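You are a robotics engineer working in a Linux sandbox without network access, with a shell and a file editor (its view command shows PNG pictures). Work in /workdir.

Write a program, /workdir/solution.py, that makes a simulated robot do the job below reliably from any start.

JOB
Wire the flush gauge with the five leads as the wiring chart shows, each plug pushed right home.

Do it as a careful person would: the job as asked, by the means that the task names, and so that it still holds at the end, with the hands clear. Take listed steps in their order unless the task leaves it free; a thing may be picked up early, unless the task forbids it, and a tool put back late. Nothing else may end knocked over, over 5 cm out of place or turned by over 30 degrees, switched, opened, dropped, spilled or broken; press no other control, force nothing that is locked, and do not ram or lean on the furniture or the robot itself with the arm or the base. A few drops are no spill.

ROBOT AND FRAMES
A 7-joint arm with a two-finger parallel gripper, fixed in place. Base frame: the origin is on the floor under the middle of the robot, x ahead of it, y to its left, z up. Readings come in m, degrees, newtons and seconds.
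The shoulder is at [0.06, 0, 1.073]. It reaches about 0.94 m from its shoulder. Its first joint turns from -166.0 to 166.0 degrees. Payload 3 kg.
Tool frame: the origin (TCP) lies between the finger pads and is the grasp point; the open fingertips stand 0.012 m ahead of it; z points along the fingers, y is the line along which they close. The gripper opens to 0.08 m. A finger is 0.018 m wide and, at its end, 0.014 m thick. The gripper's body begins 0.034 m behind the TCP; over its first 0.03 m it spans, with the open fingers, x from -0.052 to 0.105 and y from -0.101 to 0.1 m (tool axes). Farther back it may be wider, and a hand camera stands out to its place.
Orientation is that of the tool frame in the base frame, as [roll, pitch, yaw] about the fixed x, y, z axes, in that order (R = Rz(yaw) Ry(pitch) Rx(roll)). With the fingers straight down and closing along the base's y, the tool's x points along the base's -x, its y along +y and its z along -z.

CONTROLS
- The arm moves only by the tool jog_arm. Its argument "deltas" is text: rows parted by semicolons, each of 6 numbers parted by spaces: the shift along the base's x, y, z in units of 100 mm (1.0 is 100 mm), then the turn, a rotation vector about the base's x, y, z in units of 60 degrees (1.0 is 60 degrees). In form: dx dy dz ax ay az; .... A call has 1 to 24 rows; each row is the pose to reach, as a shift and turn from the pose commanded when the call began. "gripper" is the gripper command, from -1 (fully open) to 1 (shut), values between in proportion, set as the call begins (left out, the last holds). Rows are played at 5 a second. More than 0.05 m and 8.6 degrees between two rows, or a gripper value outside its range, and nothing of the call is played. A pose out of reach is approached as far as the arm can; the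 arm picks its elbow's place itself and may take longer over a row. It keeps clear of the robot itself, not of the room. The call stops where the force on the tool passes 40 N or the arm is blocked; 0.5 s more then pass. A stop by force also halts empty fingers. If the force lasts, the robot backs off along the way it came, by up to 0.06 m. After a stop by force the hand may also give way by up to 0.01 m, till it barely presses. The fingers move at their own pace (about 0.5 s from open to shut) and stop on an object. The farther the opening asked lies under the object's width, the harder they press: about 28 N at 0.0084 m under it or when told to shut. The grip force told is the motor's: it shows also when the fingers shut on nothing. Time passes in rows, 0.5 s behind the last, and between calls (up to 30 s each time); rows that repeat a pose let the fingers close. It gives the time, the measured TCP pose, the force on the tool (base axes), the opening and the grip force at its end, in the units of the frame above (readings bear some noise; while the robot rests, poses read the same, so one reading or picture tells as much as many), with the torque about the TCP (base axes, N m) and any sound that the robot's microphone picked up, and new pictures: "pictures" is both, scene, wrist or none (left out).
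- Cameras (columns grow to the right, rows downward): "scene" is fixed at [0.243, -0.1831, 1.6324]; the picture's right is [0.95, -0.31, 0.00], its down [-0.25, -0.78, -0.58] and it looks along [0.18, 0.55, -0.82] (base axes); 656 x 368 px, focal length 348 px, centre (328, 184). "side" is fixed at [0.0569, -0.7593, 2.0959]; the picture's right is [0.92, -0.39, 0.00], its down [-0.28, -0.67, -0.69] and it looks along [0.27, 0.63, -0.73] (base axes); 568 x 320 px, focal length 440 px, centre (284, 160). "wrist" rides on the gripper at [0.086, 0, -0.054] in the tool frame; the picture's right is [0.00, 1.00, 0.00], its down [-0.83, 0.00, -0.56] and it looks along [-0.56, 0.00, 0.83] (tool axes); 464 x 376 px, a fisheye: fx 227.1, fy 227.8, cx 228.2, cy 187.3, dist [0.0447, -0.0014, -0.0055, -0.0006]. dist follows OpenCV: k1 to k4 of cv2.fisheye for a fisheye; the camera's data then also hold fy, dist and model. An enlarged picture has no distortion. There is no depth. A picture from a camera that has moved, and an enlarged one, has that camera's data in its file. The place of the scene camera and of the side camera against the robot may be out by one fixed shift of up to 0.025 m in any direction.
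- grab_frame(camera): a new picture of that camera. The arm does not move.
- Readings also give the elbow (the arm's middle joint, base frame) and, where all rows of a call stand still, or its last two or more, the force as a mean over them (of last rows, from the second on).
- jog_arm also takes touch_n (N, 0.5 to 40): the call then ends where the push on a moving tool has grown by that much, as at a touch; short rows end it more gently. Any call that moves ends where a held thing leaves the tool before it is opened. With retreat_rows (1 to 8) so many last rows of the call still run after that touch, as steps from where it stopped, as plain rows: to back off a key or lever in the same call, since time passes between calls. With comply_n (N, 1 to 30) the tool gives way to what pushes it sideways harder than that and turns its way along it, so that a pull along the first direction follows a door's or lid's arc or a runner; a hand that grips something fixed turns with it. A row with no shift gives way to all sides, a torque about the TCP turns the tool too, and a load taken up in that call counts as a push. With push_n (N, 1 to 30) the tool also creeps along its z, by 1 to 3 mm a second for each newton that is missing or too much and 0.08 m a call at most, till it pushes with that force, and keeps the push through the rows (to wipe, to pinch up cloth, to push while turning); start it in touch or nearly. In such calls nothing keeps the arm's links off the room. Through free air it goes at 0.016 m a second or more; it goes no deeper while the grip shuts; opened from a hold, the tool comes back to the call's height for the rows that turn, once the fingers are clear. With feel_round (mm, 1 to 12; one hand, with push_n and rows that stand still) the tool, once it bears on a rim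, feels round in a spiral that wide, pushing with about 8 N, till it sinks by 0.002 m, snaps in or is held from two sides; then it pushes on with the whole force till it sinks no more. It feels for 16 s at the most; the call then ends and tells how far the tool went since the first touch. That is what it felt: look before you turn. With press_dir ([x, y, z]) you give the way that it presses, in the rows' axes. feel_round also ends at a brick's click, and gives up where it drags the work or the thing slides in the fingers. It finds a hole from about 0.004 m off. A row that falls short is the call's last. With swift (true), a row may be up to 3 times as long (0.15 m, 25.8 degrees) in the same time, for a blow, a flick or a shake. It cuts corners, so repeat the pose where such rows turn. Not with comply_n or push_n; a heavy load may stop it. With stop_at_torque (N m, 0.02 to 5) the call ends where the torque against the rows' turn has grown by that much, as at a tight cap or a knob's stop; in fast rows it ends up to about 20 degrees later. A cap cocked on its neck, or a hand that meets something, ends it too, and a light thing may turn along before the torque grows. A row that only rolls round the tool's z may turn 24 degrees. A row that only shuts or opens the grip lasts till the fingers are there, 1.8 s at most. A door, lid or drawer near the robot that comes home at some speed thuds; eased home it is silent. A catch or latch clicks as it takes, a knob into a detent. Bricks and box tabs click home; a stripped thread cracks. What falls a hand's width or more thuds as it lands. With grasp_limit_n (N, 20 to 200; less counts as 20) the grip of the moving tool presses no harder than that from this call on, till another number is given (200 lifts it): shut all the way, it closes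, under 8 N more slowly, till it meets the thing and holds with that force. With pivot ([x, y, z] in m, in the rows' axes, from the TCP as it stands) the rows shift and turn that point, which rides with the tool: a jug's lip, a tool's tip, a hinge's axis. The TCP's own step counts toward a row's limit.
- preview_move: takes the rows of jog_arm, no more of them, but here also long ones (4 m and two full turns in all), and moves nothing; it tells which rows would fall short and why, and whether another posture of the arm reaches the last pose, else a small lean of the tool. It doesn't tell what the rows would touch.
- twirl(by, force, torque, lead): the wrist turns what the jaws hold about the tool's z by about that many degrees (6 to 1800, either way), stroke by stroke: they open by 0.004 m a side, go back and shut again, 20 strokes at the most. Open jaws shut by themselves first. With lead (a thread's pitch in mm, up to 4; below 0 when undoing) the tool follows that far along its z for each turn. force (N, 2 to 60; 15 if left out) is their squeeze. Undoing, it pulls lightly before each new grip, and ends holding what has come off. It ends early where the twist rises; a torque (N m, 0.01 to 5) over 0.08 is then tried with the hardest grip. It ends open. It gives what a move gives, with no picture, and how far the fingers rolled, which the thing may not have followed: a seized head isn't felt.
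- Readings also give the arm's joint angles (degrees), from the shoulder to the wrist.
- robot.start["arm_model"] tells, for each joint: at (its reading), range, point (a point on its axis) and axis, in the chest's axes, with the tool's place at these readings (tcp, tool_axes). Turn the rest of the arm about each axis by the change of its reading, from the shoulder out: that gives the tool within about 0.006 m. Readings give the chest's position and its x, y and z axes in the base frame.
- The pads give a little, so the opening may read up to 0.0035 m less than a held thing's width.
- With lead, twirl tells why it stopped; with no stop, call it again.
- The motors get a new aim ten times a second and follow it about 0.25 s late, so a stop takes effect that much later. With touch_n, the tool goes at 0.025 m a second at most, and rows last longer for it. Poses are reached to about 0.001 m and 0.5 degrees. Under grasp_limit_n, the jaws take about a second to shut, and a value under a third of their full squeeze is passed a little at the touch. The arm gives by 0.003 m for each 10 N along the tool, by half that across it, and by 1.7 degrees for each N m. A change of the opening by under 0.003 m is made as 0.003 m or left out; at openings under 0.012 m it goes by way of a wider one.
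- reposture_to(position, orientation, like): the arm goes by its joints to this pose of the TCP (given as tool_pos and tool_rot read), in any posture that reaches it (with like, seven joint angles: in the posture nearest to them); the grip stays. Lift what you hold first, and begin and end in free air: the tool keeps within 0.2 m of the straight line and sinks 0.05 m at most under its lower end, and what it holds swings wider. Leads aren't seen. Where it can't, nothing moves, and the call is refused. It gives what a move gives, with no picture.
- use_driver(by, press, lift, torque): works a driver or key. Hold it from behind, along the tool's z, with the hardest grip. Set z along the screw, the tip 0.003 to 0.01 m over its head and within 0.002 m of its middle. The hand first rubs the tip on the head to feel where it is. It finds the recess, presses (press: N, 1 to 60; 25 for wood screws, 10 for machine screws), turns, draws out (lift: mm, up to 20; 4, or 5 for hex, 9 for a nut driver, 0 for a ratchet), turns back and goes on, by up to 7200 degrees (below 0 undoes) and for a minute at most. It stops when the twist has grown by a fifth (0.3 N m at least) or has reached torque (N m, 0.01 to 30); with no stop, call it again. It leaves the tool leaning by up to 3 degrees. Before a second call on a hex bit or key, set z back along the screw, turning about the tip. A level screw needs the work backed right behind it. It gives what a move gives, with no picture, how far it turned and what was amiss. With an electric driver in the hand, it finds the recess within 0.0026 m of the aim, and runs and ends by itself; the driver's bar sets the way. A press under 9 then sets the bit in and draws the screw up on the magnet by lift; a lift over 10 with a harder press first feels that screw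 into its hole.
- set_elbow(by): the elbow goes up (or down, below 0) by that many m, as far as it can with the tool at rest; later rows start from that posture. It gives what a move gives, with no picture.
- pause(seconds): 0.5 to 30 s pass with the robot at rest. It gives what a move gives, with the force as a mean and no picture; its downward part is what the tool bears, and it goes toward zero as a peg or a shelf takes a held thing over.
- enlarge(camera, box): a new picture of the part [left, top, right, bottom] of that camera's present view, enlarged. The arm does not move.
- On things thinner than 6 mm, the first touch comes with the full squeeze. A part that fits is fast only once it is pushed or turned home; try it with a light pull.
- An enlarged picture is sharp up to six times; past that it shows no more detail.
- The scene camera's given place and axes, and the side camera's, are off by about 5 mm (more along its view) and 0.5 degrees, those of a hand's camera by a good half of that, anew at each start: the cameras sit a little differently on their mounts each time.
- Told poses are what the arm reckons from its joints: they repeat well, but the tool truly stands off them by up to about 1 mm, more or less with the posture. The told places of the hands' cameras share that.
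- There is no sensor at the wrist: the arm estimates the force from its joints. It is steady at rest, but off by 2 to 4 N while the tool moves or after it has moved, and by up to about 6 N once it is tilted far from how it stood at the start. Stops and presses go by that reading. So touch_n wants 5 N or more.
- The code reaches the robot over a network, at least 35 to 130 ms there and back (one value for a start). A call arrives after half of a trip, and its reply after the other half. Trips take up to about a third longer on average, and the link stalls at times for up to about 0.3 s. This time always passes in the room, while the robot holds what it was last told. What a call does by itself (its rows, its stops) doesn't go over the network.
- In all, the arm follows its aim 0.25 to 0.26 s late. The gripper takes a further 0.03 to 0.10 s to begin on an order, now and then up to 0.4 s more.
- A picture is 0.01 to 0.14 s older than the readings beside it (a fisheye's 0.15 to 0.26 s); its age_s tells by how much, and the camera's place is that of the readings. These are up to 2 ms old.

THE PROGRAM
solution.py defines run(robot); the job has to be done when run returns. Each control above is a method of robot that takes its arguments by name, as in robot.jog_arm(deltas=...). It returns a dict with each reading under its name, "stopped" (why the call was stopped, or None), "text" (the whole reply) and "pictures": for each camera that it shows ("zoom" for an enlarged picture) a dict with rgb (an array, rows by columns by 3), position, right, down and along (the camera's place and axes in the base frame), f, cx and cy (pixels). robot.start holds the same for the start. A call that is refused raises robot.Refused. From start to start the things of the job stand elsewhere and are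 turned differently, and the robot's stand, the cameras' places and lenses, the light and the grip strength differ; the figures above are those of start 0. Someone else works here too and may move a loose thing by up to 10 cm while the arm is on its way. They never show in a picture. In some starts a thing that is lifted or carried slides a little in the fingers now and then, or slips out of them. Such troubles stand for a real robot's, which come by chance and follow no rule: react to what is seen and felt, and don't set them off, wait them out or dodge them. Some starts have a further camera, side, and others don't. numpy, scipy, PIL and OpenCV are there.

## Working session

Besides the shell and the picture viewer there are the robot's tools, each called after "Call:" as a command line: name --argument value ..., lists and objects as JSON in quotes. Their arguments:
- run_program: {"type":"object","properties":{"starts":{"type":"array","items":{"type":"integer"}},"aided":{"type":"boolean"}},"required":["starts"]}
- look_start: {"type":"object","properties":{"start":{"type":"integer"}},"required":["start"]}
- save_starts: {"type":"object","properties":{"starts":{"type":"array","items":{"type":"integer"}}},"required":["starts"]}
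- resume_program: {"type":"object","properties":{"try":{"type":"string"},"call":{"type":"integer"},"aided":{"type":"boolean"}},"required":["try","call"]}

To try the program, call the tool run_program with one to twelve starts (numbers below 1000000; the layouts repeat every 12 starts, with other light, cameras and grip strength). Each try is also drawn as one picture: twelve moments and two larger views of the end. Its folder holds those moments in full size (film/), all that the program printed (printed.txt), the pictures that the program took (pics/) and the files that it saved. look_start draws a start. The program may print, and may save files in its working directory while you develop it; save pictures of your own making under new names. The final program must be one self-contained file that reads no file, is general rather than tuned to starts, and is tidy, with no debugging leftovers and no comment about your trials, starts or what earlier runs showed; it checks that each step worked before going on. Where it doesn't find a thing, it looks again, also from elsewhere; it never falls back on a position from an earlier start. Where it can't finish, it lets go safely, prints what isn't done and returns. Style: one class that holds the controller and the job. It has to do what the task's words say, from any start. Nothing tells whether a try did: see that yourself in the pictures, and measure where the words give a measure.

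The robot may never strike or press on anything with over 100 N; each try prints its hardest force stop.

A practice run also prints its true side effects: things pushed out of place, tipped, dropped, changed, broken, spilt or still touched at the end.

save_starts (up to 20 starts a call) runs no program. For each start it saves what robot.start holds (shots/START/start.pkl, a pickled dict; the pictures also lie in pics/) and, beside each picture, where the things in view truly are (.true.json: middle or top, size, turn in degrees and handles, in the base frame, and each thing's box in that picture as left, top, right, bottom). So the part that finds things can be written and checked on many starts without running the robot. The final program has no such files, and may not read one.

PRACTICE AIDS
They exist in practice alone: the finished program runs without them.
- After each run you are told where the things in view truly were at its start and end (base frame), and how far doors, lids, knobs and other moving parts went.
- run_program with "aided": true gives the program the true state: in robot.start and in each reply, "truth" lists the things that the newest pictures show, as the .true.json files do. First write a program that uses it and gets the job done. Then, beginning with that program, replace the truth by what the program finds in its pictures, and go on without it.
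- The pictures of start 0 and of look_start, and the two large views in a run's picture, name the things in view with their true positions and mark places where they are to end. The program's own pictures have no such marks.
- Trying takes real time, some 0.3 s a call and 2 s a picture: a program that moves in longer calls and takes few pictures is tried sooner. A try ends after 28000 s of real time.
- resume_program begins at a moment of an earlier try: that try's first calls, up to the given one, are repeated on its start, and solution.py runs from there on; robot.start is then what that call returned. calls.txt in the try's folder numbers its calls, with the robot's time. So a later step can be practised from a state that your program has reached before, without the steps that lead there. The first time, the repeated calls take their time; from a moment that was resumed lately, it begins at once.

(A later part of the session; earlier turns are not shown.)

```bash
cd /workdir && ls runs/ && ls runs/016_start15 && cat lg.py dv.py replay.py && cut -c1-260 runs/016_start15/log.txt | grep -v unreachable | head -150
```

```text
002_start0
003_start0
004_start0
005_start0
006_start0
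007_start0
007_start1
007_start10
007_start11
007_start2
007_start3
007_start4
007_start5
007_start6
007_start7
007_start8
007_start9
008_start0
008_start11
008_start3
008_start5
008_start7
008_start8
009_start0
010_start0
011_start0
012_start0
013_start0
014_start0
015_start12
015_start14
015_start16
015_start17
015_start18
015_start20
015_start22
015_start23
016_start13
016_start15
016_start17
016_start21
calls.txt
film
film.png
log.txt
pics
printed.txt
rec.pkl
solution.py
import sys,re
run=sys.argv[1]; lo=int(sys.argv[2]) if len(sys.argv)>2 else 0; hi=int(sys.argv[3]) if len(sys.argv)>3 else 10**9
full=len(sys.argv)>4
un=0;n=0
for l in open(f'/workdir/runs/{run}/log.txt'):
    mm=re.search(r'#(\d+)',l); n=int(mm.group(1)) if mm else n
    if not lo<=n<=hi: continue
    l=re.sub(r' cpu[\d.]+','',l.strip()); l=re.sub(r' +',' ',l); l=l.replace('[ ','[').replace(' ]',']')
    if l.startswith('unreachable'): un+=1; last=l; continue
    if un: print('  (%d unreachable) %s'%(un,last[12:170] if full else '')); un=0
    if l.startswith('!'):
        ex=l[l.index('q ['):]; ex=re.sub(r"'mean force[^']*',? ?",'',ex).replace('the tool went since the first touch','went').replace('the commanded pose is now the measured one','').replace('it sank and bears again, or is held from two sides','sank').replace('stopped in row 5','')
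        if 'snap' in l and not full: continue
        print(' ',l[:l.index(' t ')],re.search(r'F \[[^]]*\]',l).group(0),ex[:230]); continue
    if 'TROUBLE' in l: print(l[:l.index('|')], re.search(r' w [\d.]+',l).group(0)); continue
    if ' choose ' in l: print(re.sub(r' p0.0 s[\d.]+','',l)); continue
    if 'STATE' in l or ' grip ' in l: continue
    if full and ' take ' not in l and ' plug_in ' not in l: print(re.sub(r' from <[^>]*>','',l)[:200])
from replay import *; from grid import grid
COL={'red':(0,0,255),'yellow':(0,220,255),'green':(0,170,0),'blue':(255,80,0),'black':(40,40,40)}
def draw_map(m,w,plugs,grasp=None,photo=False):
    g=w.map_grid(0.0073)
    im=np.full(g.shape,225,np.uint8)
    if photo:
        lefts=w.in_gauge(g[0])[:,1]; st=np.array([w.in_gauge(v.origin)[1] for v in w.views]); k=abs(lefts[:,None]-st).argmin(1)
        for j,v in enumerate(w.views): im[:,k==j]=np.nan_to_num(m.rectify(v,g[:,k==j]))[...,::-1].clip(0,255)
    else:
        for c,mask in w.cords.items(): im[mask]=COL[c]
    for p in plugs:
        a,b=[tuple(int(x) for x in w.cells(p.middle+s*m.ahead(p.heading))[::-1]) for s in (0,0.04)]
        cv2.arrowedLine(im,a,b,(255,0,255),1); cv2.circle(im,a,3,(255,255,255),1)
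    if grasp is not None:
        pts=w.hand_points(grasp.position,grasp.heading,grasp.lean,grasp.opening); lo=pts[pts[:,2]<w.bench+0.06]; im[w.cells(lo)]=(255,255,0)
    return im[60:480,100:1300].copy()
def truth_plugs(rep):
    return [(t['name'].split()[0],np.array(t['centre']),(t['yaw']+270)%360-180,t['tilt']) for t in rep.get('truth',[]) if 'plug' in t['name']]
def restore(m,run,upto=None):
    """controller with calibration from the run's print"""
    import re
    R=Replay(run); w=m.GaugeWirer(R)
    l=[l for l in open(f'/workdir/runs/{run}/printed.txt') if l.startswith('STATE')][0]
    v=[float(x) for x in re.findall(r'-?\d+\.?\d*(?:e-?\d+)?',l)]
    w.origin=np.array(v[:3]); w.facing=v[3]; w.bench=v[2]-0.045; w.camera_shift=np.array(v[4:7]); w.camera_turn=np.array(v[7:10])
    w.wiring={'red': (0.32, 0.05), 'yellow': (0.21, 0.1), 'green': (-0.21, -0.05), 'blue': (-0.3, 0.0), 'black': (-0.1, -0.4)}
    return R,w
def offline_scan(m,R,w,idx):
    """runs scan() on the recorded zooms idx"""
    it=iter(idx); w.note(R.rep(idx[0]-1))
    def zoom(*a):
        i=next(it); w.note(R.rep(i-1)); return w.as_view(R.rep(i)['pictures']['zoom'])
    w.travel=lambda *a,**k: True; w.settle=lambda *a: None; w.zoom=zoom
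    first=w.in_gauge(np.array(R.rep(idx[0])['pictures']['zoom']['position']))[1]
    off=0.0
    return w.scan(off)
import pickle, glob, cv2, numpy as np, types
def src():
    m = types.ModuleType('sol'); exec(''.join(open(f).read() for f in sorted(glob.glob('/workdir/src/*.py'))), m.__dict__); return m
def unpack(rep):
    if isinstance(rep, str): return rep
    rep = dict(rep); rep['pictures'] = {k: {**p, 'rgb': cv2.imdecode(np.frombuffer(p['rgb'], np.uint8), 1)} for k, p in rep['pictures'].items()}
    return rep
class Done(Exception): pass
class Replay:
    class Refused(Exception): pass
    def __init__(s, run):
        start, s.calls = pickle.load(open(f'/workdir/runs/{run}/rec.pkl', 'rb')); s.start = unpack(start); s.i = 0
    def rep(s, i): return unpack(s.calls[i][2])
    def __getattr__(s, name):
        def call(**kw):
            if s.i >= len(s.calls) or s.calls[s.i][0] != name: raise Done(f'{s.i} {name}')
            r = s.rep(s.i); s.i += 1
            if isinstance(r, str): raise s.Refused(r)
            return r
        return call
np.set_printoptions(precision=4, suppress=True, linewidth=200)
STATE 0.6542552255065078 0.23875159716191127 0.7841340562607049 -0.08319232114826226 0.0041437578464952945 -0.0007836827273824779 -0.006498660638706855 0.003655878863579641 -0.00631330495433205 0.0022619640608172514
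#3-24 t33 cpu0.8 survey_gauge   
#24-29 t39 cpu0.8 read_chart  {'red': (0.32, 0.05), 'yellow': (0.21, 0.1), 'green': (-0.21, -0.05), 'blue': (-0.3, 0.0), 'black': (-0.1, -0.4)} 
#29-41 t64 cpu8.9 scan  bla(-70,-455) bla(-63,139) blu(-116,-330) blu(-76,264) gre(-166,-413) gre(-188,176) red(-297,251) red(-290,-342) yel(-230,329) yel(-162,-250) plugged 0 
#41-42 t64 cpu6.8 choose  [<blue [-116.  -330.     7.3] h264.9 p0.0 s0.83> <G [-115.7 -326.    14.7] h-95 l13 w0.0146 o0.023 -> -0.3>] 
#46-46 t81 cpu0.6 fit_plug  <blue [-116.5 -330.     9.1] h266.6 p-7.1 s0.94> from <blue [-116.  -330.     7.3] h264.9 p0.0 s0.83> TRUE [-115.9 -330.4    7.9] h-94 t90
#47-50 t88 cpu0.0 lower  None [-115.7 -326.1   14.7] F[-1.3, -0.7, -0.3] w0.023 0.1
#50-51 t89 cpu0.0 grip  {'stopped': None, 'text': "clock: 89.1\ntool_pos: [0.5381, -0.0872, 0.7538]\ntool_rot: [179.8, 12.9, 86.2]\nwrist_force: [0.6, -0.8, -0.3]\nmean force: [0.06, -0.75, -0.13]\ntorque: [0.13, 0.29, 0.08]\ngripper_width: 0.0139\ngripper_for
#42-51 t89 cpu0.6 take  <blue [-116.5 -330.     9.1] h266.6 p-7.1 s0.94> 
#56-56 t97 cpu0.2 fit_plug  <blue [-118.5 -299.6   84.1] h-0.1 p0.1 s0.00> from <blue [-118.5 -299.6   84.1] h-0.1 p0.1 s0.00> TRUE [-117.3 -299.    83.9] h-2 t98
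#59-59 t104 cpu0.3 fit_plug  <blue [ -53.5 -299.7   45.7] h-0.1 p0.1 s0.00> from <blue [ -53.5 -299.7   45.7] h-0.1 p0.1 s0.00> TRUE [ -52.3 -298.9   45.9] h-2 t98
   ! #61 t 114.8 [0.6288, -0.059, 0.7888] [179.9, 17.7, 177.6] F [1.5, 0.4, 0.2] w 0.0139 34.3 q [-17, 31, 6, 130, -28, 0, 18] ['mean force: [-6.83, 0.08, -0.1]', 'the tool went since the first touch: [0.003, 0.0012, 0.0016]', 'stopped in row 5: it sank and be
#61-64 t118 cpu0.0 holds_pull  False [ -26.8 -297.8   49.6] F[-2.6, -0.2, 0.7] w0.0139 33.8
#60-64 t118 cpu0.0 push_home [20 5] False 
#67-67 t122 cpu0.3 fit_plug  <blue [ -71.8 -298.7   44.4] h-2.0 p-2.2 s0.05> from <blue [ -71.8 -298.7   44.4] h-2.0 p-2.2 s0.00> TRUE [ -70.3 -297.9   43.9] h-3 t94
#70-70 t127 cpu0.3 fit_plug  <blue [ -52.7 -299.7   44.5] h-0.1 p-0.1 s0.00> from <blue [ -52.7 -299.7   44.5] h-0.1 p-0.1 s0.00> TRUE [ -51.3 -298.9   43.9] h-1 t96
   ! #72 t 134.7 [0.6331, -0.0602, 0.7899] [-179.7, 17.3, 179.7] F [-0.9, -0.2, -0.1] w 0.0138 33.9 q [-18, 31, 8, 129, -28, 2, 15] ['mean force: [-11.86, 0.29, -0.79]', 'the tool went since the first touch: [0.0071, 0.0001, 0.0014]', 'heard: snap', 'stopped i
#72-75 t138 cpu0.0 holds_pull  True [ -20.7 -299.    50.8] F[0.4, -0.3, -0.7] w0.0138 33.9
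#71-75 t138 cpu0.0 push_home [25 8] True 
#75-76 t140 cpu0.0 grip  {'stopped': None, 'text': "clock: 139.7\ntool_pos: [0.633, -0.0603, 0.7889]\ntool_rot: [-179.7, 17.3, 179.7]\nwrist_force: [0.7, -0.5, -0.3]\nmean force: [0.66, -0.46, -0.35]\ntorque: [0.14, 0.21, 0.01]\ngripper_width: 0.0228\ngripper_
#51-77 t142 cpu1.3 plug_in  None 
#77-90 t166 cpu10.0 scan  bla(-70,-455) bla(-62,139) blu(-80,203) gre(-167,-413) gre(-189,176) red(-297,251) red(-290,-342) yel(-230,329) yel(-163,-250) plugged 1 
#90-91 t166 cpu6.9 choose  [<blue [-80.  203.    7.3] h74.9 p0.0 s0.80> <G [-82.1 195.3  13.9] h75 l6 w0.0146 o0.023 -> 0.0>] 
#95-95 t182 cpu0.8 fit_plug  <blue [-81.2 201.8   8.6] h76.2 p-5.1 s0.95> from <blue [-80.  203.    7.3] h74.9 p0.0 s0.80> TRUE [-81.2 203.6   8.9] h77 t90
#96-99 t189 cpu0.0 lower  None [-83.6 194.4  13.9] F[0.7, -0.1, 0.2] w0.0228 0.1
#99-100 t190 cpu0.0 grip  {'stopped': None, 'text': "clock: 190.1\ntool_pos: [0.5709, 0.4333, 0.7529]\ntool_rot: [179.9, 6.1, -103.8]\nwrist_force: [0.7, -0.1, 0.1]\nmean force: [0.66, -0.1, 0.16]\ntorque: [0.07, 0.17, 0.14]\ngripper_width: 0.0138\ngripper_for
#91-100 t190 cpu0.8 take  <blue [-81.2 201.8   8.6] h76.2 p-5.1 s0.95> 
#105-105 t198 cpu0.3 fit_plug  <blue [-119.2   -0.5   85.1] h-0.0 p0.2 s1.00> from <blue [-119.2   -0.5   85.1] h-0.0 p0.1 s0.00> TRUE [-116.8    1.1   84.9] h0 t96
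#108-108 t204 cpu0.3 fit_plug  <blue [-52.9  -0.1  45.4] h-0.0 p0.3 s1.00> from <blue [-52.8  -0.1  45.5] h-0.0 p0.1 s0.00> TRUE [-50.8   1.2  44.9] h0 t96
   ! #110 t 217.6 [0.6249, 0.2408, 0.7933] [-179.5, 9.0, 178.3] F [-1.4, -1.3, -1.5] w 0.0138 33.9 q [-3, 38, 25, 115, -43, 27, 56] ['mean force: [-9.84, -0.29, -1.54]', 'the tool went since the first touch: [0.0033, 0.0013, 0.006]', 'stopped in row 5: it sank
#110-113 t221 cpu0.0 holds_pull  True [-29.9   1.9  54.2] F[-0.7, -1.0, -0.5] w0.0138 34.0
#109-113 t221 cpu0.0 push_home [20 5] False 
#116-116 t225 cpu0.4 fit_plug  <blue [-71.9   1.2  49.4] h-1.9 p-2.1 s1.00> from <blue [-71.9   1.2  49.4] h-1.9 p-2.1 s0.00> TRUE [-70.8   2.1  47.9] h-1 t85
#119-119 t230 cpu0.4 fit_plug  <blue [-53.9   0.2  44.6] h-0.4 p0.0 s1.00> from <blue [-53.9   0.2  44.6] h-0.4 p0.0 s0.00> TRUE [-51.8   1.2  42.9] h0 t87
   ! #121 t 237.9 [0.6292, 0.2398, 0.792] [-179.8, 10.5, -179.9] F [-1.4, -0.3, -1.1] w 0.0138 33.7 q [-1, 38, 22, 115, -44, 24, 55] ['mean force: [-9.61, -0.39, 0.58]', 'the tool went since the first touch: [0.0094, 0.0004, 0.004]', 'heard: snap', 'stopped in
#121-124 t242 cpu0.0 holds_pull  True [-25.1   0.9  52.9] F[0.1, 0.1, -0.5] w0.0138 33.5
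#120-124 t242 cpu0.0 push_home [25 8] True 
#124-125 t243 cpu0.0 grip  {'stopped': None, 'text': "clock: 242.9\ntool_pos: [0.6292, 0.2398, 0.792]\ntool_rot: [-179.7, 10.5, -179.9]\nwrist_force: [0.3, 0.0, -0.5]\nmean force: [0.28, 0.15, -0.41]\ntorque: [0.01, 0.03, 0.02]\ngripper_width: 0.0228\ngripper_
#100-126 t245 cpu1.7 plug_in  None 
#126-139 t270 cpu10.1 scan  bla(-70,-455) bla(-63,139) gre(-190,176) gre(-166,-419) red(-297,251) red(-290,-342) yel(-232,329) yel(-167,-252) plugged 2 
#139-140 t270 cpu7.6 choose  [<green [-166.  -419.     7.3] h274.9 p0.0 s0.90> <G [-166.3 -415.    14.7] h-85 l13 w0.0146 o0.023 -> -0.21>] 
#144-144 t287 cpu0.8 fit_plug  <green [-167.1 -418.1    8.1] h273.0 p-3.8 s0.93> from <green [-166.  -419.     7.3] h274.9 p0.0 s0.90> TRUE [-166.6 -418.5    8.9] h-87 t90
#145-148 t294 cpu0.0 lower  None [-167.3 -413.9   14.9] F[-1.2, -1.0, -0.3] w0.0228 0.0
#148-149 t296 cpu0.0 grip  {'stopped': None, 'text': "clock: 295.6\ntool_pos: [0.4864, -0.1749, 0.7541]\ntool_rot: [-180.0, 12.6, 93.2]\nwrist_force: [-1.3, -1.0, -0.1]\nmean force: [-1.26, -0.96, -0.16]\ntorque: [0.33, -0.06, 0.07]\ngripper_width: 0.0134\ngri
#140-149 t296 cpu0.9 take  <green [-167.1 -418.1    8.1] h273.0 p-3.8 s0.93> 
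#154-154 t304 cpu0.4 fit_plug  <green [-118.3 -210.1   84.6] h0.0 p0.0 s0.00> from <green [-118.3 -210.1   84.6] h0.0 p0.0 s0.00> TRUE [-116.5 -209.9   85.9] h0 t93
#157-157 t310 cpu0.5 fit_plug  <green [ -53.4 -210.    44.6] h0.1 p0.0 s0.00> from <green [ -53.4 -210.    44.6] h0.1 p0.0 s0.00> TRUE [ -51.5 -209.8   44.9] h0 t93
   ! #159 t 317.2 [0.6333, 0.0297, 0.7913] [-179.9, 14.4, 180.0] F [-2.2, 0.6, 1.3] w 0.0134 34.4 q [-25, 34, 22, 125, -53, 13, 43] ['mean force: [-8.68, -1.3, -0.5]', 'the tool went since the first touch: [0.0075, 0.0001, 0.0008]', 'heard: snap', 'stopped in 
#159-162 t321 cpu0.0 holds_pull  True [ -20.7 -209.1   52.2] F[-1.2, 0.2, 0.8] w0.0134 33.7
#158-162 t321 cpu0.0 push_home [20 5] True 
#162-163 t322 cpu0.0 grip  {'stopped': None, 'text': "clock: 322.2\ntool_pos: [0.6333, 0.0297, 0.7912]\ntool_rot: [-179.9, 14.4, 179.9]\nwrist_force: [-1.4, 0.1, 0.7]\nmean force: [-1.34, 0.13, 0.71]\ntorque: [0.21, 0.08, 0.07]\ngripper_width: 0.0226\ngripper_
#149-164 t324 cpu1.0 plug_in  None 
#164-177 t349 cpu10.0 scan  bla(-70,-455) bla(-63,139) gre(-191,154) red(-297,251) red(-290,-342) yel(-232,325) yel(-167,-265) plugged 3 
#177-178 t349 cpu8.5 choose  [<red [-290.  -342.     7.3] h269.9 p0.0 s0.82> <G [-290.  -338.    14.7] h-90 l13 w0.0146 o0.023 -> 0.05>] 
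#182-182 t368 cpu0.7 fit_plug  <red [-290.7 -342.1    5.9] h270.4 p1.6 s0.93> from <red [-290.  -342.     7.3] h269.9 p0.0 s0.82> TRUE [-289.8 -341.7    7.9] h-90 t90
   ! #185 t 373.8 [0.3631, -0.0988, 0.754] [179.7, 13.0, 90.6] F [-0.2, -1.2, 1.1] w 0.0226 0.1 q [-151, -24, 140, 167, -15, -9, 96] ["stopped in row 8: the force on the tool changed by as much as was asked; the commanded pose now lies on the row's line, as fa
#183-185 t374 cpu0.0 lower  None [-290.7 -338.    14.9] F[-0.2, -1.2, 1.1] w0.0226 0.1
   ! #186 t 374.7 [0.3618, -0.0991, 0.7544] [179.7, 13.0, 90.6] F [-0.6, -0.6, 0.6] w 0.0202 0.2 q [-151, -24, 140, 167, -15, -9, 96] ['mean force: [-1.46, -0.76, 3.73]', 'stops so far: 1, the hardest at 40 N', 'stopped in row 1: the force on the tool passed i
#185-186 t375 cpu0.0 grip  {'stopped': 'stopped in row 1: the force on the tool passed its limit at 40 N (the readings are from after the stop); the commanded pose is now the measured one', 'text': "clock: 374.7\ntool_pos: [0.3618, -0.0991, 0.7544]\ntool_rot: 
#178-186 take TROUBLE the fingers did not close on the red lead | t 374.7 [0.3618, -0.0991, 0.7544] [179.7, 13.0, 90.6] F [-0.6, -0.6, 0.6] w 0.0202 0.2 q [-151, -24, 140, 167, -15, -9, 96] ['mean force: [-1.46, -0.76, 3.73]', 'stops so far: 1, the hardest at 
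#186-187 t376 cpu0.0 grip  {'stopped': None, 'text': "clock: 376.1\ntool_pos: [0.3618, -0.0991, 0.7542]\ntool_rot: [179.7, 13.0, 90.6]\nwrist_force: [-0.8, -1.3, 0.4]\nmean force: [-0.83, -1.35, 0.51]\ntorque: [0.35, 0.11, -0.05]\ngripper_width: 0.0292\ngrippe
#186-188 t378 cpu0.0 put_away  None 
#188-201 t403 cpu8.6 scan  bla(-70,-455) bla(-63,139) gre(-191,154) red(-296,251) red(-292,-342) yel(-232,325) yel(-168,-262) plugged 3 
#201-202 t403 cpu9.1 choose  [<red [-296.   251.     7.3] h89.9 p0.0 s0.84> <G [-296.   247.    14.7] h90 l13 w0.0146 o0.023 -> 0.32>] 
#206-206 t421 cpu1.0 fit_plug  <red [-296.4  251.     8.2] h90.9 p-4.3 s0.95> from <red [-296.   251.     7.3] h89.9 p0.0 s0.84> TRUE [-296.6  252.3    8.9] h90 t90
#207-210 t428 cpu0.0 lower  None [-296.1  246.6   15.5] F[-0.6, -0.6, -1.0] w0.0232 0.0
#210-211 t430 cpu0.0 grip  {'stopped': None, 'text': "clock: 429.7\ntool_pos: [0.3585, 0.4858, 0.7546]\ntool_rot: [179.8, 13.5, -89.5]\nwrist_force: [-0.7, -0.6, -0.9]\nmean force: [-0.64, -0.59, -0.92]\ntorque: [0.25, -0.16, 0.02]\ngripper_width: 0.0138\ngrip
#202-211 t430 cpu1.1 take  <red [-296.4  251.     8.2] h90.9 p-4.3 s0.95> 
#216-216 t438 cpu0.5 fit_plug  <red [-117.8  320.    84.5] h-0.3 p0.0 s0.00> from <red [-117.8  320.    84.5] h-0.3 p0.0 s0.00> TRUE [-116.2  320.1   84.9] h0 t94
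#219-219 t445 cpu0.4 fit_plug  <red [-53.6 319.6  44.8] h-0.3 p-0.1 s0.00> from <red [-53.6 319.6  44.8] h-0.3 p-0.1 s0.00> TRUE [-52.2 320.2  44.9] h0 t94
   ! #221 t 450.9 [0.6325, 0.56, 0.7911] [-179.1, 16.0, 179.7] F [-1.9, -1.3, -1.1] w 0.0138 34.2 q [35, 65, 17, 61, -36, 48, 65] ['mean force: [-9.73, -3.88, -0.08]', 'the tool went since the first touch: [0.0071, 0.0001, 0.0009]', 'heard: snap', 'stops so fa
#221-224 t454 cpu0.0 holds_pull  True [-22.4 321.1  51.9] F[-1.0, -1.2, -0.6] w0.0138 34.2
#220-224 t454 cpu0.0 push_home [20 5] True 
#224-225 t456 cpu0.0 grip  {'stopped': None, 'text': "clock: 455.7\ntool_pos: [0.6324, 0.5599, 0.791]\ntool_rot: [-179.2, 16.2, 179.8]\nwrist_force: [-0.9, -1.3, -0.8]\nmean force: [-0.88, -1.27, -0.75]\ntorque: [0.21, -0.18, 0.34]\ngripper_width: 0.0228\ngrip
#211-226 t458 cpu1.0 plug_in  None 
#226-239 t479 cpu6.5 scan  bla(-70,-455) bla(-63,139) gre(-191,154) red(-289,-153) yel(-231,324) yel(-167,-265) plugged 4 
#239-240 t479 cpu9.1 choose  [<yellow [-231.   324.     7.3] h99.9 p0.0 s0.92> <G [-230.3  320.1   14.7] h100 l13 w0.0146 o0.023 -> 0.21>] 
#244-244 t498 cpu1.0 fit_plug  <yellow [-231.5  323.9    8.7] h100.9 p-5.3 s0.96> from <yellow [-231.   324.     7.3] h99.9 p0.0 s0.92> TRUE [-232.   325.4    8.9] h101 t90
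#245-248 t505 cpu0.0 lower  None [-230.8  319.9   15.2] F[0.2, 0.1, 0.1] w0.0228 0.0
#248-249 t506 cpu0.0 grip  {'stopped': None, 'text': "clock: 506.3\ntool_pos: [0.4239, 0.559, 0.7544]\ntool_rot: [-179.9, 13.1, -79.1]\nwrist_force: [0.2, 0.1, 0.1]\nmean force: [0.15, 0.08, 0.14]\ntorque: [0.13, 0.18, 0.2]\ngripper_width: 0.0138\ngripper_forc
#240-249 t506 cpu1.1 take  <yellow [-231.5  323.9    8.7] h100.9 p-5.3 s0.96> 
#254-254 t515 cpu0.4 fit_plug  <yellow [-118.6  210.4   84.8] h-0.3 p-0.0 s0.00> from <yellow [-118.6  210.4   84.8] h-0.3 p-0.0 s0.00> TRUE [-117.1  211.    84.9] h-2 t95
#257-257 t521 cpu0.4 fit_plug  <yellow [-52.9 210.2  44.8] h-0.3 p0.4 s0.00> from <yellow [-52.9 210.2  44.8] h-0.3 p0.4 s0.00> TRUE [-51.1 211.1  43.9] h-2 t96
   ! #259 t 531.8 [0.6308, 0.4489, 0.7901] [-180.0, 16.9, -179.4] F [4.2, 0.4, -1.6] w 0.0138 34.1 q [43, 48, -5, 92, -15, 26, 52] ['mean force: [-8.93, -0.17, -0.2]', 'the tool went since the first touch: [0.0046, -0.0004, 0.0007]', 'stops so far: 1, the hard
#259-262 t535 cpu0.0 holds_pull  True [-23.8 210.2  51. ] F[2.7, 0.6, -0.4] w0.0138 33.9
#258-262 t535 cpu0.0 push_home [20 5] False 
#265-265 t540 cpu0.5 fit_plug  <yellow [-71.1 210.2  44.5] h0.5 p-1.5 s0.45> from <yellow [-71.1 210.2  44.5] h0.5 p-1.5 s0.00> TRUE [-70.1 211.1  43.9] h-1 t94
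#268-268 t544 cpu0.4 fit_plug  <yellow [-53.1 210.1  44.7] h-0.1 p0.1 s0.00> from <yellow [-53.1 210.1  44.7] h-0.1 p0.1 s0.00> TRUE [-52.1 211.1  43.9] h-2 t95
   ! #270 t 550.1 [0.6329, 0.4495, 0.7904] [-179.2, 16.5, 179.9] F [-2.2, -1.9, 0.6] w 0.0138 34.3 q [44, 49, -5, 91, -14, 28, 53] ['mean force: [-10.17, -1.85, -0.56]', 'the tool went since the first touch: [0.0074, 0.0004, 0.0008]', 'heard: snap', 'stops so 
#270-273 t554 cpu0.0 holds_pull  True [-21.7 210.7  51.3] F[1.7, -1.9, 0.3] w0.0138 33.9
#269-273 t554 cpu0.0 push_home [25 8] True 
#273-274 t555 cpu0.0 grip  {'stopped': None, 'text': "clock: 555.0\ntool_pos: [0.6324, 0.4498, 0.7902]\ntool_rot: [-179.2, 16.6, 179.8]\nwrist_force: [-0.4, -1.4, -0.8]\nmean force: [0.02, -1.43, -0.44]\ntorque: [0.45, 0.02, -0.01]\ngripper_width: 0.0228\ngrip
#249-275 t557 cpu2.1 plug_in  None 
#275-288 t578 cpu6.1 scan  bla(-70,-455) bla(-62,139) gre(-173,164) red(-289,-150) yel(-173,-226) plugged 5 
#288-289 t578 cpu8.6 choose  [<black [ -70.  -455.     7.3] h269.9 p0.0 s0.79> <G [ -69.2 -694.8   12.3] h1 l0 w0.0040 o0.018 -> None>] 
#291-294 t598 cpu0.0 lower  None [ -69.  -694.1   13.2] F[-1.3, -1.0, 0.5] w0.0178 0.0
#294-295 t599 cpu0.0 grip  {'stopped': None, 'text': "clock: 599.4\ntool_pos: [0.5842, -0.4552, 0.7523]\ntool_rot: [-179.9, 0.0, -178.8]\nwrist_force: [-1.4, -0.9, 0.5]\nmean force: [-1.3, -0.95, 0.54]\ntorque: [0.2, 0.06, 0.29]\ngripper_width: 0.0\ngripper_fo
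#289-295 take TROUBLE the fingers did not close on the black lead | t 599.4 [0.5842, -0.4552, 0.7523] [-179.9, 0.0, -178.8] F [-1.4, -0.9, 0.5] w 0.0 26.3 q [-26, 53, -17, 88, 21, 41, -53] ['mean force: [-1.3, -0.95, 0.54]', 'stops so far: 1, the hardest at 40
#295-296 t601 cpu0.0 grip  {'stopped': None, 'text': "clock: 600.9\ntool_pos: [0.5842, -0.4552, 0.7523]\ntool_rot: [-179.9, 0.0, -178.8]\nwrist_force: [-1.4, -0.9, 0.6]\nmean force: [-1.34, -0.89, 0.56]\ntorque: [0.2, 0.06, 0.3]\ngripper_width: 0.01\ngripper_f
#295-297 t603 cpu0.0 put_away  None 
#297-310 t624 cpu5.0 scan  bla(-71,-455) bla(-62,139) gre(-173,164) red(-289,-149) yel(-174,-225) plugged 5 
#310-311 t624 cpu8.7 choose  [<black [ -71.  -455.     7.3] h269.9 p0.0 s0.79> <G [ -87.2 -694.3   12.3] h-7 l0 w0.0040 o0.018 -> None>] 
#314-317 t648 cpu0.0 lower  None [ -87.3 -694.8   13.1] F[1.1, 0.1, 0.7] w0.018 0.1
#317-318 t650 cpu0.0 grip  {'stopped': None, 'text': "clock: 649.6\ntool_pos: [0.5661, -0.4557, 0.7522]\ntool_rot: [179.6, 0.1, 172.3]\nwrist_force: [1.6, 0.3, 2.4]\nmean force: [1.1, 0.08, 1.79]\ntorque: [0.2, 0.32, 0.15]\ngripper_width: 0.0\ngripper_force: 2
#311-318 take TROUBLE the fingers did not close on the black lead | t 649.6 [0.5661, -0.4557, 0.7522] [179.6, 0.1, 172.3] F [1.6, 0.3, 2.4] w 0.0 26.3 q [-24, 52, -19, 91, 24, 40, -48] ['mean force: [1.1, 0.08, 1.79]', 'stops so far: 1, the hardest at 40 N']
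#318-319 t651 cpu0.0 grip  {'stopped': None, 'text': "clock: 651.1\ntool_pos: [0.5663, -0.4556, 0.7522]\ntool_rot: [179.6, 0.1, 172.3]\nwrist_force: [1.7, 1.4, 3.4]\nmean force: [1.55, 1.17, 3.37]\ntorque: [0.19, 0.32, 0.14]\ngripper_width: 0.0097\ngripper_for
#318-320 t653 cpu0.0 put_away  None 
#320-333 t676 cpu5.8 scan  bla(-70,-455) bla(-63,139) gre(-173,164) red(-289,-150) yel(-173,-226) plugged 5 
#333-334 t676 cpu9.6 choose  [<red [-289.  -150.     7.3] h259.9 p0.0 s0.83> <G [-288.3 -146.1   14.7] h-100 l13 w0.0146 o0.023 -> 0.05>] 
#338-338 t694 cpu0.8 fit_plug  <red [-290.2 -149.8    5.1] h259.7 p3.3 s0.94> from <red [-289.  -150.     7.3] h259.9 p0.0 s0.83> TRUE [-289.3 -148.6    8.9] h-100 t90
#339-342 t700 cpu0.0 lower  None [-289.5 -145.8   15. ] F[0.0, -0.7, 1.4] w0.023 0.0
#342-343 t702 cpu0.0 grip  {'stopped': None, 'text': "clock: 701.9\ntool_pos: [0.3645, 0.0934, 0.7541]\ntool_rot: [-179.7, 12.7, 79.9]\nwrist_force: [0.0, -0.8, 1.4]\nmean force: [0.03, -0.75, 1.41]\ntorque: [0.29, 0.2, 0.1]\ngripper_width: 0.0136\ngripper_for
#334-343 t702 cpu0.9 take  <red [-290.2 -149.8    5.1] h259.7 p3.3 s0.94> 
#348-348 t710 cpu0.3 fit_plug  <red [-116.7   50.1   87.2] h0.1 p-2.3 s0.96> from <red [-118.4   49.8   84.6] h0.2 p0.3 s0.00> TRUE [-118.8   50.1   88.9] h0 t87
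#351-351 t717 cpu0.5 fit_plug  <red [-51.7  49.9  47.1] h-0.2 p-2.5 s0.96> from <red [-53.5  49.6  44.7] h-0.2 p0.3 s0.00> TRUE [-52.8  50.2  48.9] h0 t87
   ! #353 t 731.0 [0.6316, 0.2888, 0.7929] [-179.5, 7.8, -178.9] F [-1.2, -1.0, 1.6] w 0.0136 33.8 q [-118, -45, 145, 108, 38, 30, 2] ['mean force: [-9.01, 0.49, 0.46]', 'the tool went since the first touch: [0.0033, -0.0004, -0.0004]', 'stops so far: 1, the h
#353-356 t735 cpu0.0 holds_pull  False [-24.1  49.9  54.3] F[-3.5, -2.4, 2.4] w0.0136 34.2
#352-356 t735 cpu0.0 push_home [20 5] False 
#359-359 t739 cpu0.3 fit_plug  <red [-68.5  50.5  45.9] h0.8 p-4.3 s0.98> from <red [-70.4  50.2  43.5] h0.8 p-1.6 s0.00> TRUE [-70.8  51.2  47.9] h1 t85
#362-362 t743 cpu0.5 fit_plug  <red [-51.3  50.   47.5] h-0.2 p-3.0 s0.96> from <red [-53.1  49.7  45.1] h-0.1 p-0.3 s0.00> TRUE [-53.8  50.2  49.9] h0 t86
   ! #364 t 758.0 [0.6323, 0.2886, 0.7929] [-179.6, 8.1, -178.8] F [-2.1, 0.1, 0.4] w 0.0136 34.3 q [-117, -46, 144, 108, 40, 31, 1] ['mean force: [-8.36, -0.8, 0.73]', 'the tool went since the first touch: [0.0033, -0.0005, -0.0004]', 'stops so far: 1, the ha
#364-367 t762 cpu0.0 holds_pull  True [-23.   49.9  53.5] F[-3.0, -0.4, 1.2] w0.0136 34.1
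#363-367 t762 cpu0.0 push_home [25 8] False 
#343-368 plug_in TROUBLE the red plug did not go home | t 763.6 [0.5824, 0.2885, 0.7928] [-179.6, 8.1, -178.8] F [-0.2, -1.0, -0.2] w 0.0136 33.6 q [-111, -41, 143, 118, 42, 26, 1] ['stops so far: 1, the hardest at 40 N']
#368-368 t764 cpu0.1 resting_place  [[-0.1078  0.1702 -0.    ] 0] 
#371-374 t774 cpu0.0 lower  None [-181.2  219.8   15.7] F[-0.9, -1.0, 0.4] w0.0136 34.2
#374-375 t775 cpu0.0 grip  {'stopped': None, 'text': "clock: 775.2\ntool_pos: [0.4734, 0.4588, 0.7548]\ntool_rot: [-179.9, 8.3, -178.8]\nwrist_force: [-1.0, -0.8, 0.6]\nmean force: [-1.01, -0.91, 0.56]\ntorque: [0.31, 0.01, 0.22]\ngripper_width: 0.0227\ngrippe
#368-376 t777 cpu0.1 put_away  None 
#376-389 t799 cpu7.1 scan  bla(-70,-455) bla(-62,139) gre(-175,166) red(-156,224) yel(-173,-226) plugged 5 
#389-440 t799 cpu13.6 choose  [<red [-156.   224.     7.3] h89.9 p0.0 s0.82> <G [-189.1  246.4   12.3] h56 l0 w0.0040 o0.018 -> None>] 
#442-445 t832 cpu0.0 lower  None [-189.2  246.7   13.4] F[-0.1, -2.0, 4.0] w0.0174 0.0
   ! #446 t 833.3 [0.4651, 0.4858, 0.7525] [179.9, 0.0, -123.5] F [-1.3, -0.9, 1.2] w 0.0038 2.1 q [-96, -51, 144, 103, 44, 40, -33] ['mean force: [-1.5, -2.56, 7.87]', 'stops so far: 2, the hardest at 40 N', 'stopped in row 1: the force on the tool passed its
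#445-446 t833 cpu0.0 grip  {'stopped': 'stopped in row 1: the force on the tool passed its limit at 40 N (the readings are from after the stop); the commanded pose is now the measured one', 'text': "clock: 833.3\ntool_pos: [0.4651, 0.4858, 0.7525]\ntool_rot: [
#440-446 t833 cpu0.0 take  <red [-156.   224.     7.3] h89.9 p0.0 s0.82> 
#446-446 t833 cpu0.1 resting_place  [[-0.044   0.0001  0.    ] 0] 
#449-452 t842 cpu0.0 lower  None [-232.9  246.4   14.4] F[6.1, 2.5, 3.3] w0.004 3.0
#452-453 t845 cpu0.0 grip  {'stopped': None, 'text': "clock: 845.1\ntool_pos: [0.4236, 0.4859, 0.7552]\ntool_rot: [-179.6, 0.4, -124.0]\nwrist_force: [-0.5, 0.6, -0.4]\nmean force: [-0.27, 0.66, -0.36]\ntorque: [-0.02, 0.09, 0.11]\ngripper_width: 0.013\ngrippe
#446-454 t847 cpu0.2 fetch  None 
#454-467 t869 cpu7.0 scan  bla(-70,-455) bla(-62,139) gre(-175,165) red(-130,249) yel(-173,-225) plugged 5 
#467-469 t869 cpu9.7 choose  [<red [-130.   249.     7.3] h74.9 p0.0 s0.78> <G [-169.8  294.3   12.3] h5 l0 w0.0040 o0.018 -> None>] 
#471-474 t894 cpu0.0 lower  None [-170.   294.9   13. ] F[-1.7, -2.2, 4.2] w0.018 0.4
#474-475 t896 cpu0.0 grip  {'stopped': None, 'text': "clock: 895.8\ntool_pos: [0.4848, 0.5346, 0.7525]\ntool_rot: [-180.0, 0.0, -175.0]\nwrist_force: [-0.7, -0.7, 5.5]\nmean force: [-0.79, -0.95, 5.17]\ntorque: [0.31, 0.22, 0.28]\ngripper_width: 0.003\ngripper
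#469-475 t896 cpu0.0 take  <red [-130.   249.     7.3] h74.9 p0.0 s0.78> 
#475-475 t896 cpu0.1 resting_place  [[-0.05    0.0201  0.    ] 0] 
   ! #477 t 898.9 [0.4345, 0.5533, 0.8136] [-180.0, 0.0, -175.0] F [0.9, -0.4, 0.2] w 0.003 34.0 q [-84, -54, 133, 95, 48, 52, 24] ['heard: pop', 'stops so far: 2, the hardest at 40 N']
#478-481 t905 cpu0.0 lower  None [-219.5  314.7   13.2] F[-1.2, -1.7, 2.1] w0.003 33.9
#481-482 t906 cpu0.0 grip  {'stopped': None, 'text': "clock: 906.5\ntool_pos: [0.4353, 0.5538, 0.7523]\ntool_rot: [180.0, 0.0, -174.5]\nwrist_force: [-0.1, -1.6, 0.6]\nmean force: [-0.52, -1.59, 1.09]\ntorque: [0.31, 0.14, 0.19]\ngripper_width: 0.012\ngripper_
#475-483 t908 cpu0.1 fetch  None 
#483-496 t931 cpu7.9 scan  bla(-70,-455) bla(-62,139) gre(-175,166) red(-118,254) yel(-173,-226) plugged 5 
#496-498 t931 cpu10.2 choose  [<red [-118.   254.     7.3] h69.9 p0.0 s0.78> <G [-169.8  320.5   12.3] h11 l0 w0.0040 o0.018 -> None>] 
```

View /workdir/start0/pics/000_scene.png

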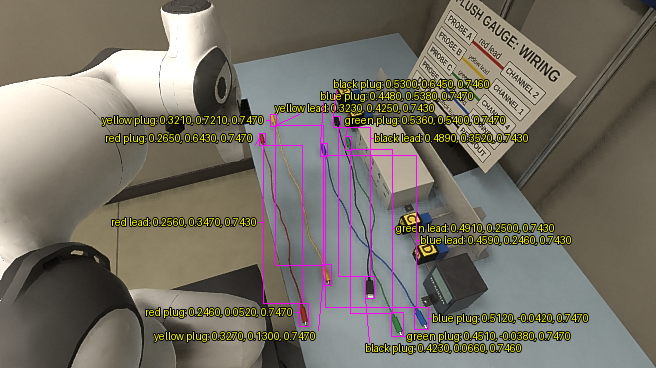

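```bash
cd /workdir && python3 lg.py 016_start15 498 | cut -c1-250 | head -90
```

```text
#525-526 t992 choose [<red [-126. 355. 7.3] h-0.1> <G [-130. 355. 14.7] h-0 l13 w0.0146 o0.023 -> 0.05>]
#563-564 t1072 choose [<black [-70. -455. 7.3] h269.9> <G [-68.9 -695.3 12.3] h0 l0 w0.0040 o0.018 -> None>]
#564-570 take TROUBLE the fingers did not close on the black lead   w 0.0
#585-586 t1127 choose [<black [-70. -455. 7.3] h269.9> <G [-86.3 -693.5 12.3] h-8 l0 w0.0040 o0.018 -> None>]
  ! #588 F [-0.8, 0.7, -0.1] q [-163, -82, 90, 93, 82, 88, -70] ['out of reach, approached as far as the arm can: row 7 (row 7: joint 1 at its end (1 is at the shoulder); short by 0.018 m and 0.0 degrees)', 'stops so far: 2, the hardest at 40 N']
#586-588 take TROUBLE the hand did not get to the black lead   w 0.018
  ! #590 F [-0.8, 0.0, -0.1] q [-163, -72, 92, 92, 72, 86, -68] ['out of reach, approached as far as the arm can: row 4 (row 4: joint 1 at its end (1 is at the shoulder); short by 0.007 m and 0.0 degrees)', 'stops so far: 2, the hardest at 40 N']
  (15 unreachable) 
#602-618 t1172 choose [<black [-70. -455. 7.3] h269.9> <G [-85.6 -694.3 12.3] h7 l0 w0.0040 o0.018 -> None>]
  ! #620 F [-1.0, -0.7, 0.5] q [-163, -82, 90, 93, 82, 89, -84] ['out of reach, approached as far as the arm can: row 7 (row 7: joint 1 at its end (1 is at the shoulder); short by 0.022 m and 0.0 degrees)', 'stops so far: 2, the hardest at 40 N']
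#618-620 take TROUBLE the hand did not get to the black lead   w 0.018
  ! #622 F [-0.5, -1.3, 0.9] q [-163, -72, 92, 92, 72, 87, -83] ['out of reach, approached as far as the arm can: row 4 (row 4: joint 1 at its end (1 is at the shoulder); short by 0.007 m and 0.0 degrees)', 'stops so far: 2, the hardest at 40 N']
  (19 unreachable) 
#634-654 t1217 choose [<black [-70. -455. 7.3] h269.9> <G [-69. -695.6 12.3] h150 l0 w0.0040 o0.018 -> None>]
  ! #656 F [0.1, -0.1, 1.6] q [-163, -53, 113, 99, 53, 64, -208] ['out of reach, approached as far as the arm can: row 6 (row 6: joint 1, 7 at its end (1 is at the shoulder); short by 0.021 m and 3.0 degrees)', 'stops so far: 2, the hardest at 40 N']
#654-656 take TROUBLE the hand did not get to the black lead   w 0.018
#670-671 t1267 choose [<yellow [-172. -226. 7.3] h279.9> <G [-179.9 -184. 12.3] h-76 l0 w0.0040 o0.018 -> None>]
  ! #675 F [-0.3, 0.2, 1.9] q [-84, -80, 108, 142, 98, 71, 29] ['stops so far: 2, the hardest at 40 N', "stopped in row 6: the force on the tool changed by as much as was asked; the commanded pose now lies on the row's line, as far along as the tool 
#697-698 t1321 choose [<yellow [-139. -200. 7.3] h284.9> <G [-140. -196.1 14.7] h-75 l13 w0.0146 o0.023 -> 0.1>]
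#746-747 t1428 choose [<green [-173. 161. 7.3] h69.9> <G [-174.4 157.2 17.1] h70 l6 w0.0146 o0.023 -> -0.05>]
  (2 unreachable) 
#784-787 t1505 choose [<black [-70. -455. 7.3] h269.9> <G [-84.9 -694.2 12.3] h-9 l0 w0.0040 o0.018 -> None>]
  ! #789 F [-0.5, 0.9, -0.2] q [-163, -81, 91, 93, 80, 87, -68] ['out of reach, approached as far as the arm can: row 7 (row 7: joint 1 at its end (1 is at the shoulder); short by 0.021 m and 0.0 degrees)', 'stops so far: 2, the hardest at 40 N']
#787-789 take TROUBLE the hand did not get to the black lead   w 0.0176
  ! #791 F [0.0, 0.0, 1.3] q [-163, -77, 88, 92, 77, 90, -68] ['out of reach, approached as far as the arm can: row 4 (row 4: joint 1 at its end (1 is at the shoulder); short by 0.007 m and 0.0 degrees)', 'stops so far: 2, the hardest at 40 N']
  (19 unreachable) 
#803-823 t1544 choose [<black [-70. -455. 7.3] h269.9> <G [-69.1 -695.5 12.3] h150 l0 w0.0040 o0.018 -> None>]
  ! #825 F [0.3, 0.0, 0.9] q [-163, -52, 113, 100, 53, 64, -208] ['out of reach, approached as far as the arm can: row 6 (row 6: joint 1, 7 at its end (1 is at the shoulder); short by 0.023 m and 3.0 degrees)', 'stops so far: 2, the hardest at 40 N']
#823-825 take TROUBLE the hand did not get to the black lead   w 0.0176
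  (2 unreachable) 
#839-842 t1588 choose [<black [-70. -456. 7.3] h269.9> <G [-86. -694.5 12.3] h-9 l0 w0.0040 o0.018 -> None>]
  ! #844 F [0.0, -0.2, 0.9] q [-163, -81, 91, 93, 81, 87, -68] ['out of reach, approached as far as the arm can: row 7 (row 7: joint 1 at its end (1 is at the shoulder); short by 0.021 m and 0.0 degrees)', 'stops so far: 2, the hardest at 40 N']
#842-844 take TROUBLE the hand did not get to the black lead   w 0.0176
  ! #846 F [-0.1, 0.0, 0.7] q [-163, -77, 88, 92, 77, 90, -68] ['out of reach, approached as far as the arm can: row 4 (row 4: joint 1 at its end (1 is at the shoulder); short by 0.007 m and 0.0 degrees)', 'stops so far: 2, the hardest at 40 N']
  (19 unreachable) 
#858-878 t1628 choose [<black [-69. -455. 7.3] h269.9> <G [-69.2 -695.4 12.3] h150 l0 w0.0040 o0.018 -> None>]
  ! #880 F [0.4, 0.1, 2.1] q [-163, -52, 113, 100, 53, 64, -208] ['out of reach, approached as far as the arm can: row 6 (row 6: joint 1, 7 at its end (1 is at the shoulder); short by 0.022 m and 3.0 degrees)', 'stops so far: 2, the hardest at 40 N']
#878-880 take TROUBLE the hand did not get to the black lead   w 0.0176
  (2 unreachable) 
#894-897 t1674 choose [<black [-69. -456. 7.3] h269.9> <G [-86.6 -695. 12.3] h-8 l0 w0.0040 o0.018 -> None>]
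  ! #899 F [-1.4, -0.7, 0.0] q [-163, -81, 91, 93, 81, 88, -69] ['out of reach, approached as far as the arm can: row 7 (row 7: joint 1 at its end (1 is at the shoulder); short by 0.021 m and 0.0 degrees)', 'stops so far: 2, the hardest at 40 N']
#897-899 take TROUBLE the hand did not get to the black lead   w 0.0176
  ! #901 F [-0.2, -0.5, 1.7] q [-163, -72, 92, 92, 72, 86, -67] ['out of reach, approached as far as the arm can: row 4 (row 4: joint 1 at its end (1 is at the shoulder); short by 0.007 m and 0.0 degrees)', 'stops so far: 2, the hardest at 40 N']
  (20 unreachable) 
#913-934 t1714 choose [<black [-70. -455. 7.3] h269.9> <G [-69. -695.4 12.3] h150 l0 w0.0040 o0.018 -> None>]
  ! #936 F [-0.6, -0.2, 0.9] q [-163, -53, 113, 100, 53, 64, -208] ['out of reach, approached as far as the arm can: row 6 (row 6: joint 1, 7 at its end (1 is at the shoulder); short by 0.021 m and 3.0 degrees)', 'stops so far: 2, the hardest at 40 N
#934-936 take TROUBLE the hand did not get to the black lead   w 0.0176
  (1 unreachable) 
#950-952 t1760 choose [<black [-70. -455. 7.3] h269.9> <G [-87.5 -695. 12.3] h-6 l0 w0.0040 o0.018 -> None>]
  ! #954 F [0.0, -0.5, 0.5] q [-163, -80, 92, 93, 80, 87, -71] ['out of reach, approached as far as the arm can: row 7 (row 7: joint 1 at its end (1 is at the shoulder); short by 0.021 m and 0.0 degrees)', 'stops so far: 2, the hardest at 40 N']
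#952-954 take TROUBLE the hand did not get to the black lead   w 0.0176
  ! #956 F [0.0, -0.1, 1.1] q [-163, -71, 92, 92, 71, 86, -69] ['out of reach, approached as far as the arm can: row 5 (row 5: joint 1 at its end (1 is at the shoulder); short by 0.014 m and 0.0 degrees)', 'stops so far: 2, the hardest at 40 N']
  (18 unreachable) 
#968-987 t1801 choose [<black [-70. -455. 7.3] h269.9> <G [-57.7 -694.9 12.3] h-149 l0 w0.0040 o0.018 -> None>]
  ! #989 F [0.5, -0.5, 1.7] q [-163, -84, 88, 90, 84, 91, 69] ['out of reach, approached as far as the arm can: row 7 (row 7: joint 1 at its end (1 is at the shoulder); short by 0.034 m and 5.0 degrees)', 'stops so far: 2, the hardest at 40 N']
#987-989 take TROUBLE the hand did not get to the black lead   w 0.0176
  ! #991 F [0.6, -1.1, 2.1] q [-163, -78, 88, 89, 79, 91, 70] ['out of reach, approached as far as the arm can: row 4 (row 4: joint 1 at its end (1 is at the shoulder); short by 0.014 m and 0.0 degrees)', 'stops so far: 2, the hardest at 40 N']
  (3 unreachable) 
#1003-1007 t1844 choose [<black [-70. -455. 7.3] h269.9> <G [-86.6 -694.6 12.3] h-8 l0 w0.0040 o0.018 -> None>]
  ! #1009 F [0.6, 0.4, 1.7] q [-163, -84, 88, 93, 84, 90, -70] ['out of reach, approached as far as the arm can: row 7 (row 7: joint 1 at its end (1 is at the shoulder); short by 0.021 m and 1.0 degrees)', 'stops so far: 2, the hardest at 40 N']
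#1007-1009 take TROUBLE the hand did not get to the black lead   w 0.0176
  ! #1011 F [-0.9, -0.3, 0.3] q [-163, -71, 92, 92, 71, 86, -67] ['out of reach, approached as far as the arm can: row 5 (row 5: joint 1 at its end (1 is at the shoulder); short by 0.014 m and 0.0 degrees)', 'stops so far: 2, the hardest at 40 N']
  (6 unreachable) 
#1023-1030 t1884 choose [<black [-69. -455. 7.3] h269.9> <G [-53.6 -694.9 12.3] h-151 l0 w0.0040 o0.018 -> None>]
  ! #1032 F [0.3, -0.5, 2.2] q [-163, -84, 89, 90, 84, 90, 72] ['out of reach, approached as far as the arm can: row 7 (row 7: joint 1 at its end (1 is at the shoulder); short by 0.035 m and 5.0 degrees)', 'stops so far: 2, the hardest at 40 N']
#1030-1032 take TROUBLE the hand did not get to the black lead   w 0.0176
  ! #1034 F [0.6, -0.1, 1.5] q [-163, -75, 92, 89, 76, 87, 73] ['out of reach, approached as far as the arm can: row 3 (row 3: joint 1 at its end (1 is at the shoulder); short by 0.007 m and 0.0 degrees)', 'stops so far: 2, the hardest at 40 N']
  (6 unreachable) 
#1046-1053 t1925 choose [<black [-70. -455. 7.3] h269.9> <G [-68.9 -695.5 12.3] h150 l0 w0.0040 o0.018 -> None>]
  ! #1055 F [1.7, -0.2, 1.4] q [-163, -52, 113, 100, 53, 64, -208] ['out of reach, approached as far as the arm can: row 6 (row 6: joint 1, 7 at its end (1 is at the shoulder); short by 0.022 m and 3.0 degrees)', 'stops so far: 2, the hardest at 40 N
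#1053-1055 take TROUBLE the hand did not get to the black lead   w 0.0176
  (12 unreachable) 
#1069-1082 t1966 choose [<black [-70. -456. 7.3] h269.9> <G [-52.1 -695.1 12.3] h-144 l0 w0.0040 o0.018 -> None>]
  ! #1084 F [-1.0, 1.2, 1.5] q [-163, -83, 89, 89, 83, 90, 65] ['out of reach, approached as far as the arm can: row 7 (row 7: joint 1 at its end (1 is at the shoulder); short by 0.037 m and 5.0 degrees)', 'stops so far: 2, the hardest at 40 N']
#1082-1084 take TROUBLE the hand did not get to the black lead   w 0.0176
  ! #1086 F [-0.5, 0.2, 2.3] q [-163, -75, 92, 89, 75, 88, 66] ['out of reach, approached as far as the arm can: row 3 (row 3: joint 1 at its end (1 is at the shoulder); short by 0.007 m and 0.0 degrees)', 'stops so far: 2, the hardest at 40 N']
#1098-1099 t2008 choose [<black [-70. -456. 7.3] h269.9> <G [-71.4 -163.7 12.3] h-89 l0 w0.0040 o0.018 -> None>]
#1127-1128 t2066 choose [<black [-66. -430. 7.3] h294.9> <G [-119.2 -304.2 12.3] h121 l0 w0.0040 o0.018 -> None>]
  ! #1132 F [0.5, 0.5, 4.3] q [-126, -48, 127, 132, 73, 38, -177] ['stops so far: 2, the hardest at 40 N', "stopped in row 8: the force on the tool changed by as much as was asked; the commanded pose now lies on the row's line, as far along as the to
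  ! #1134 F [0.0, -1.2, 1.5] q [-119, -42, 117, 135, 64, 41, -172] ['stops so far: 2, the hardest at 40 N', 'stopped in row 4: the held thing left the tool; ']
  ! #1137 F [-0.8, 0.0, 2.2] q [-127, -41, 125, 148, 84, 32, -196] ['stops so far: 2, the hardest at 40 N', "stopped in row 7: the force on the tool changed by as much as was asked; the commanded pose now lies on the row's line, as far along as the t
#1152-1153 t2125 choose [<black [-67. -428. 7.3] h294.9> <G [-132.7 -292.7 12.3] h113 l0 w0.0040 o0.018 -> None>]
  ! #1157 F [-0.4, -0.6, 3.6] q [-112, -62, 115, 133, 85, 53, -171] ['stops so far: 2, the hardest at 40 N', "stopped in row 7: the force on the tool changed by as much as was asked; the commanded pose now lies on the row's line, as far along as the 
#1153-1158 take TROUBLE the fingers did not close on the black lead   w 0.0
#1173-1174 t2173 choose [<black [-66. -428. 7.3] h299.9> <G [-108.1 -343.8 12.3] h95 l0 w0.0040 o0.018 -> None>]
#1202-1203 t2230 choose [<black [-196. -503. 7.3] h289.9> <G [-199.4 -493.6 15.9] h-70 l30 w0.0188 o0.027 -> -0.4>]
  ! #1222 F [-0.8, -1.3, 0.5] q [-127, -72, 107, 118, 85, 64, -63] ['stops so far: 2, the hardest at 40 N', "stopped in row 4: the force on the tool changed by as much as was asked; the commanded pose now lies on the row's line, as far along as the t
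  ! #1233 F [-0.6, 0.0, 1.3] q [-128, -70, 108, 118, 84, 62, -63] ['stops so far: 2, the hardest at 40 N', "stopped in row 4: the force on the tool changed by as much as was asked; the commanded pose now lies on the row's line, as far along as the to
#1213-1238 plug_in TROUBLE the black plug did not go home   w 0.0182
  ! #1243 F [-0.4, -2.2, 2.4] q [-121, -65, 112, 139, 93, 56, -78] ['stops so far: 2, the hardest at 40 N', "stopped in row 3: the force on the tool changed by as much as was asked; the commanded pose now lies on the row's line, as far along as the t
```

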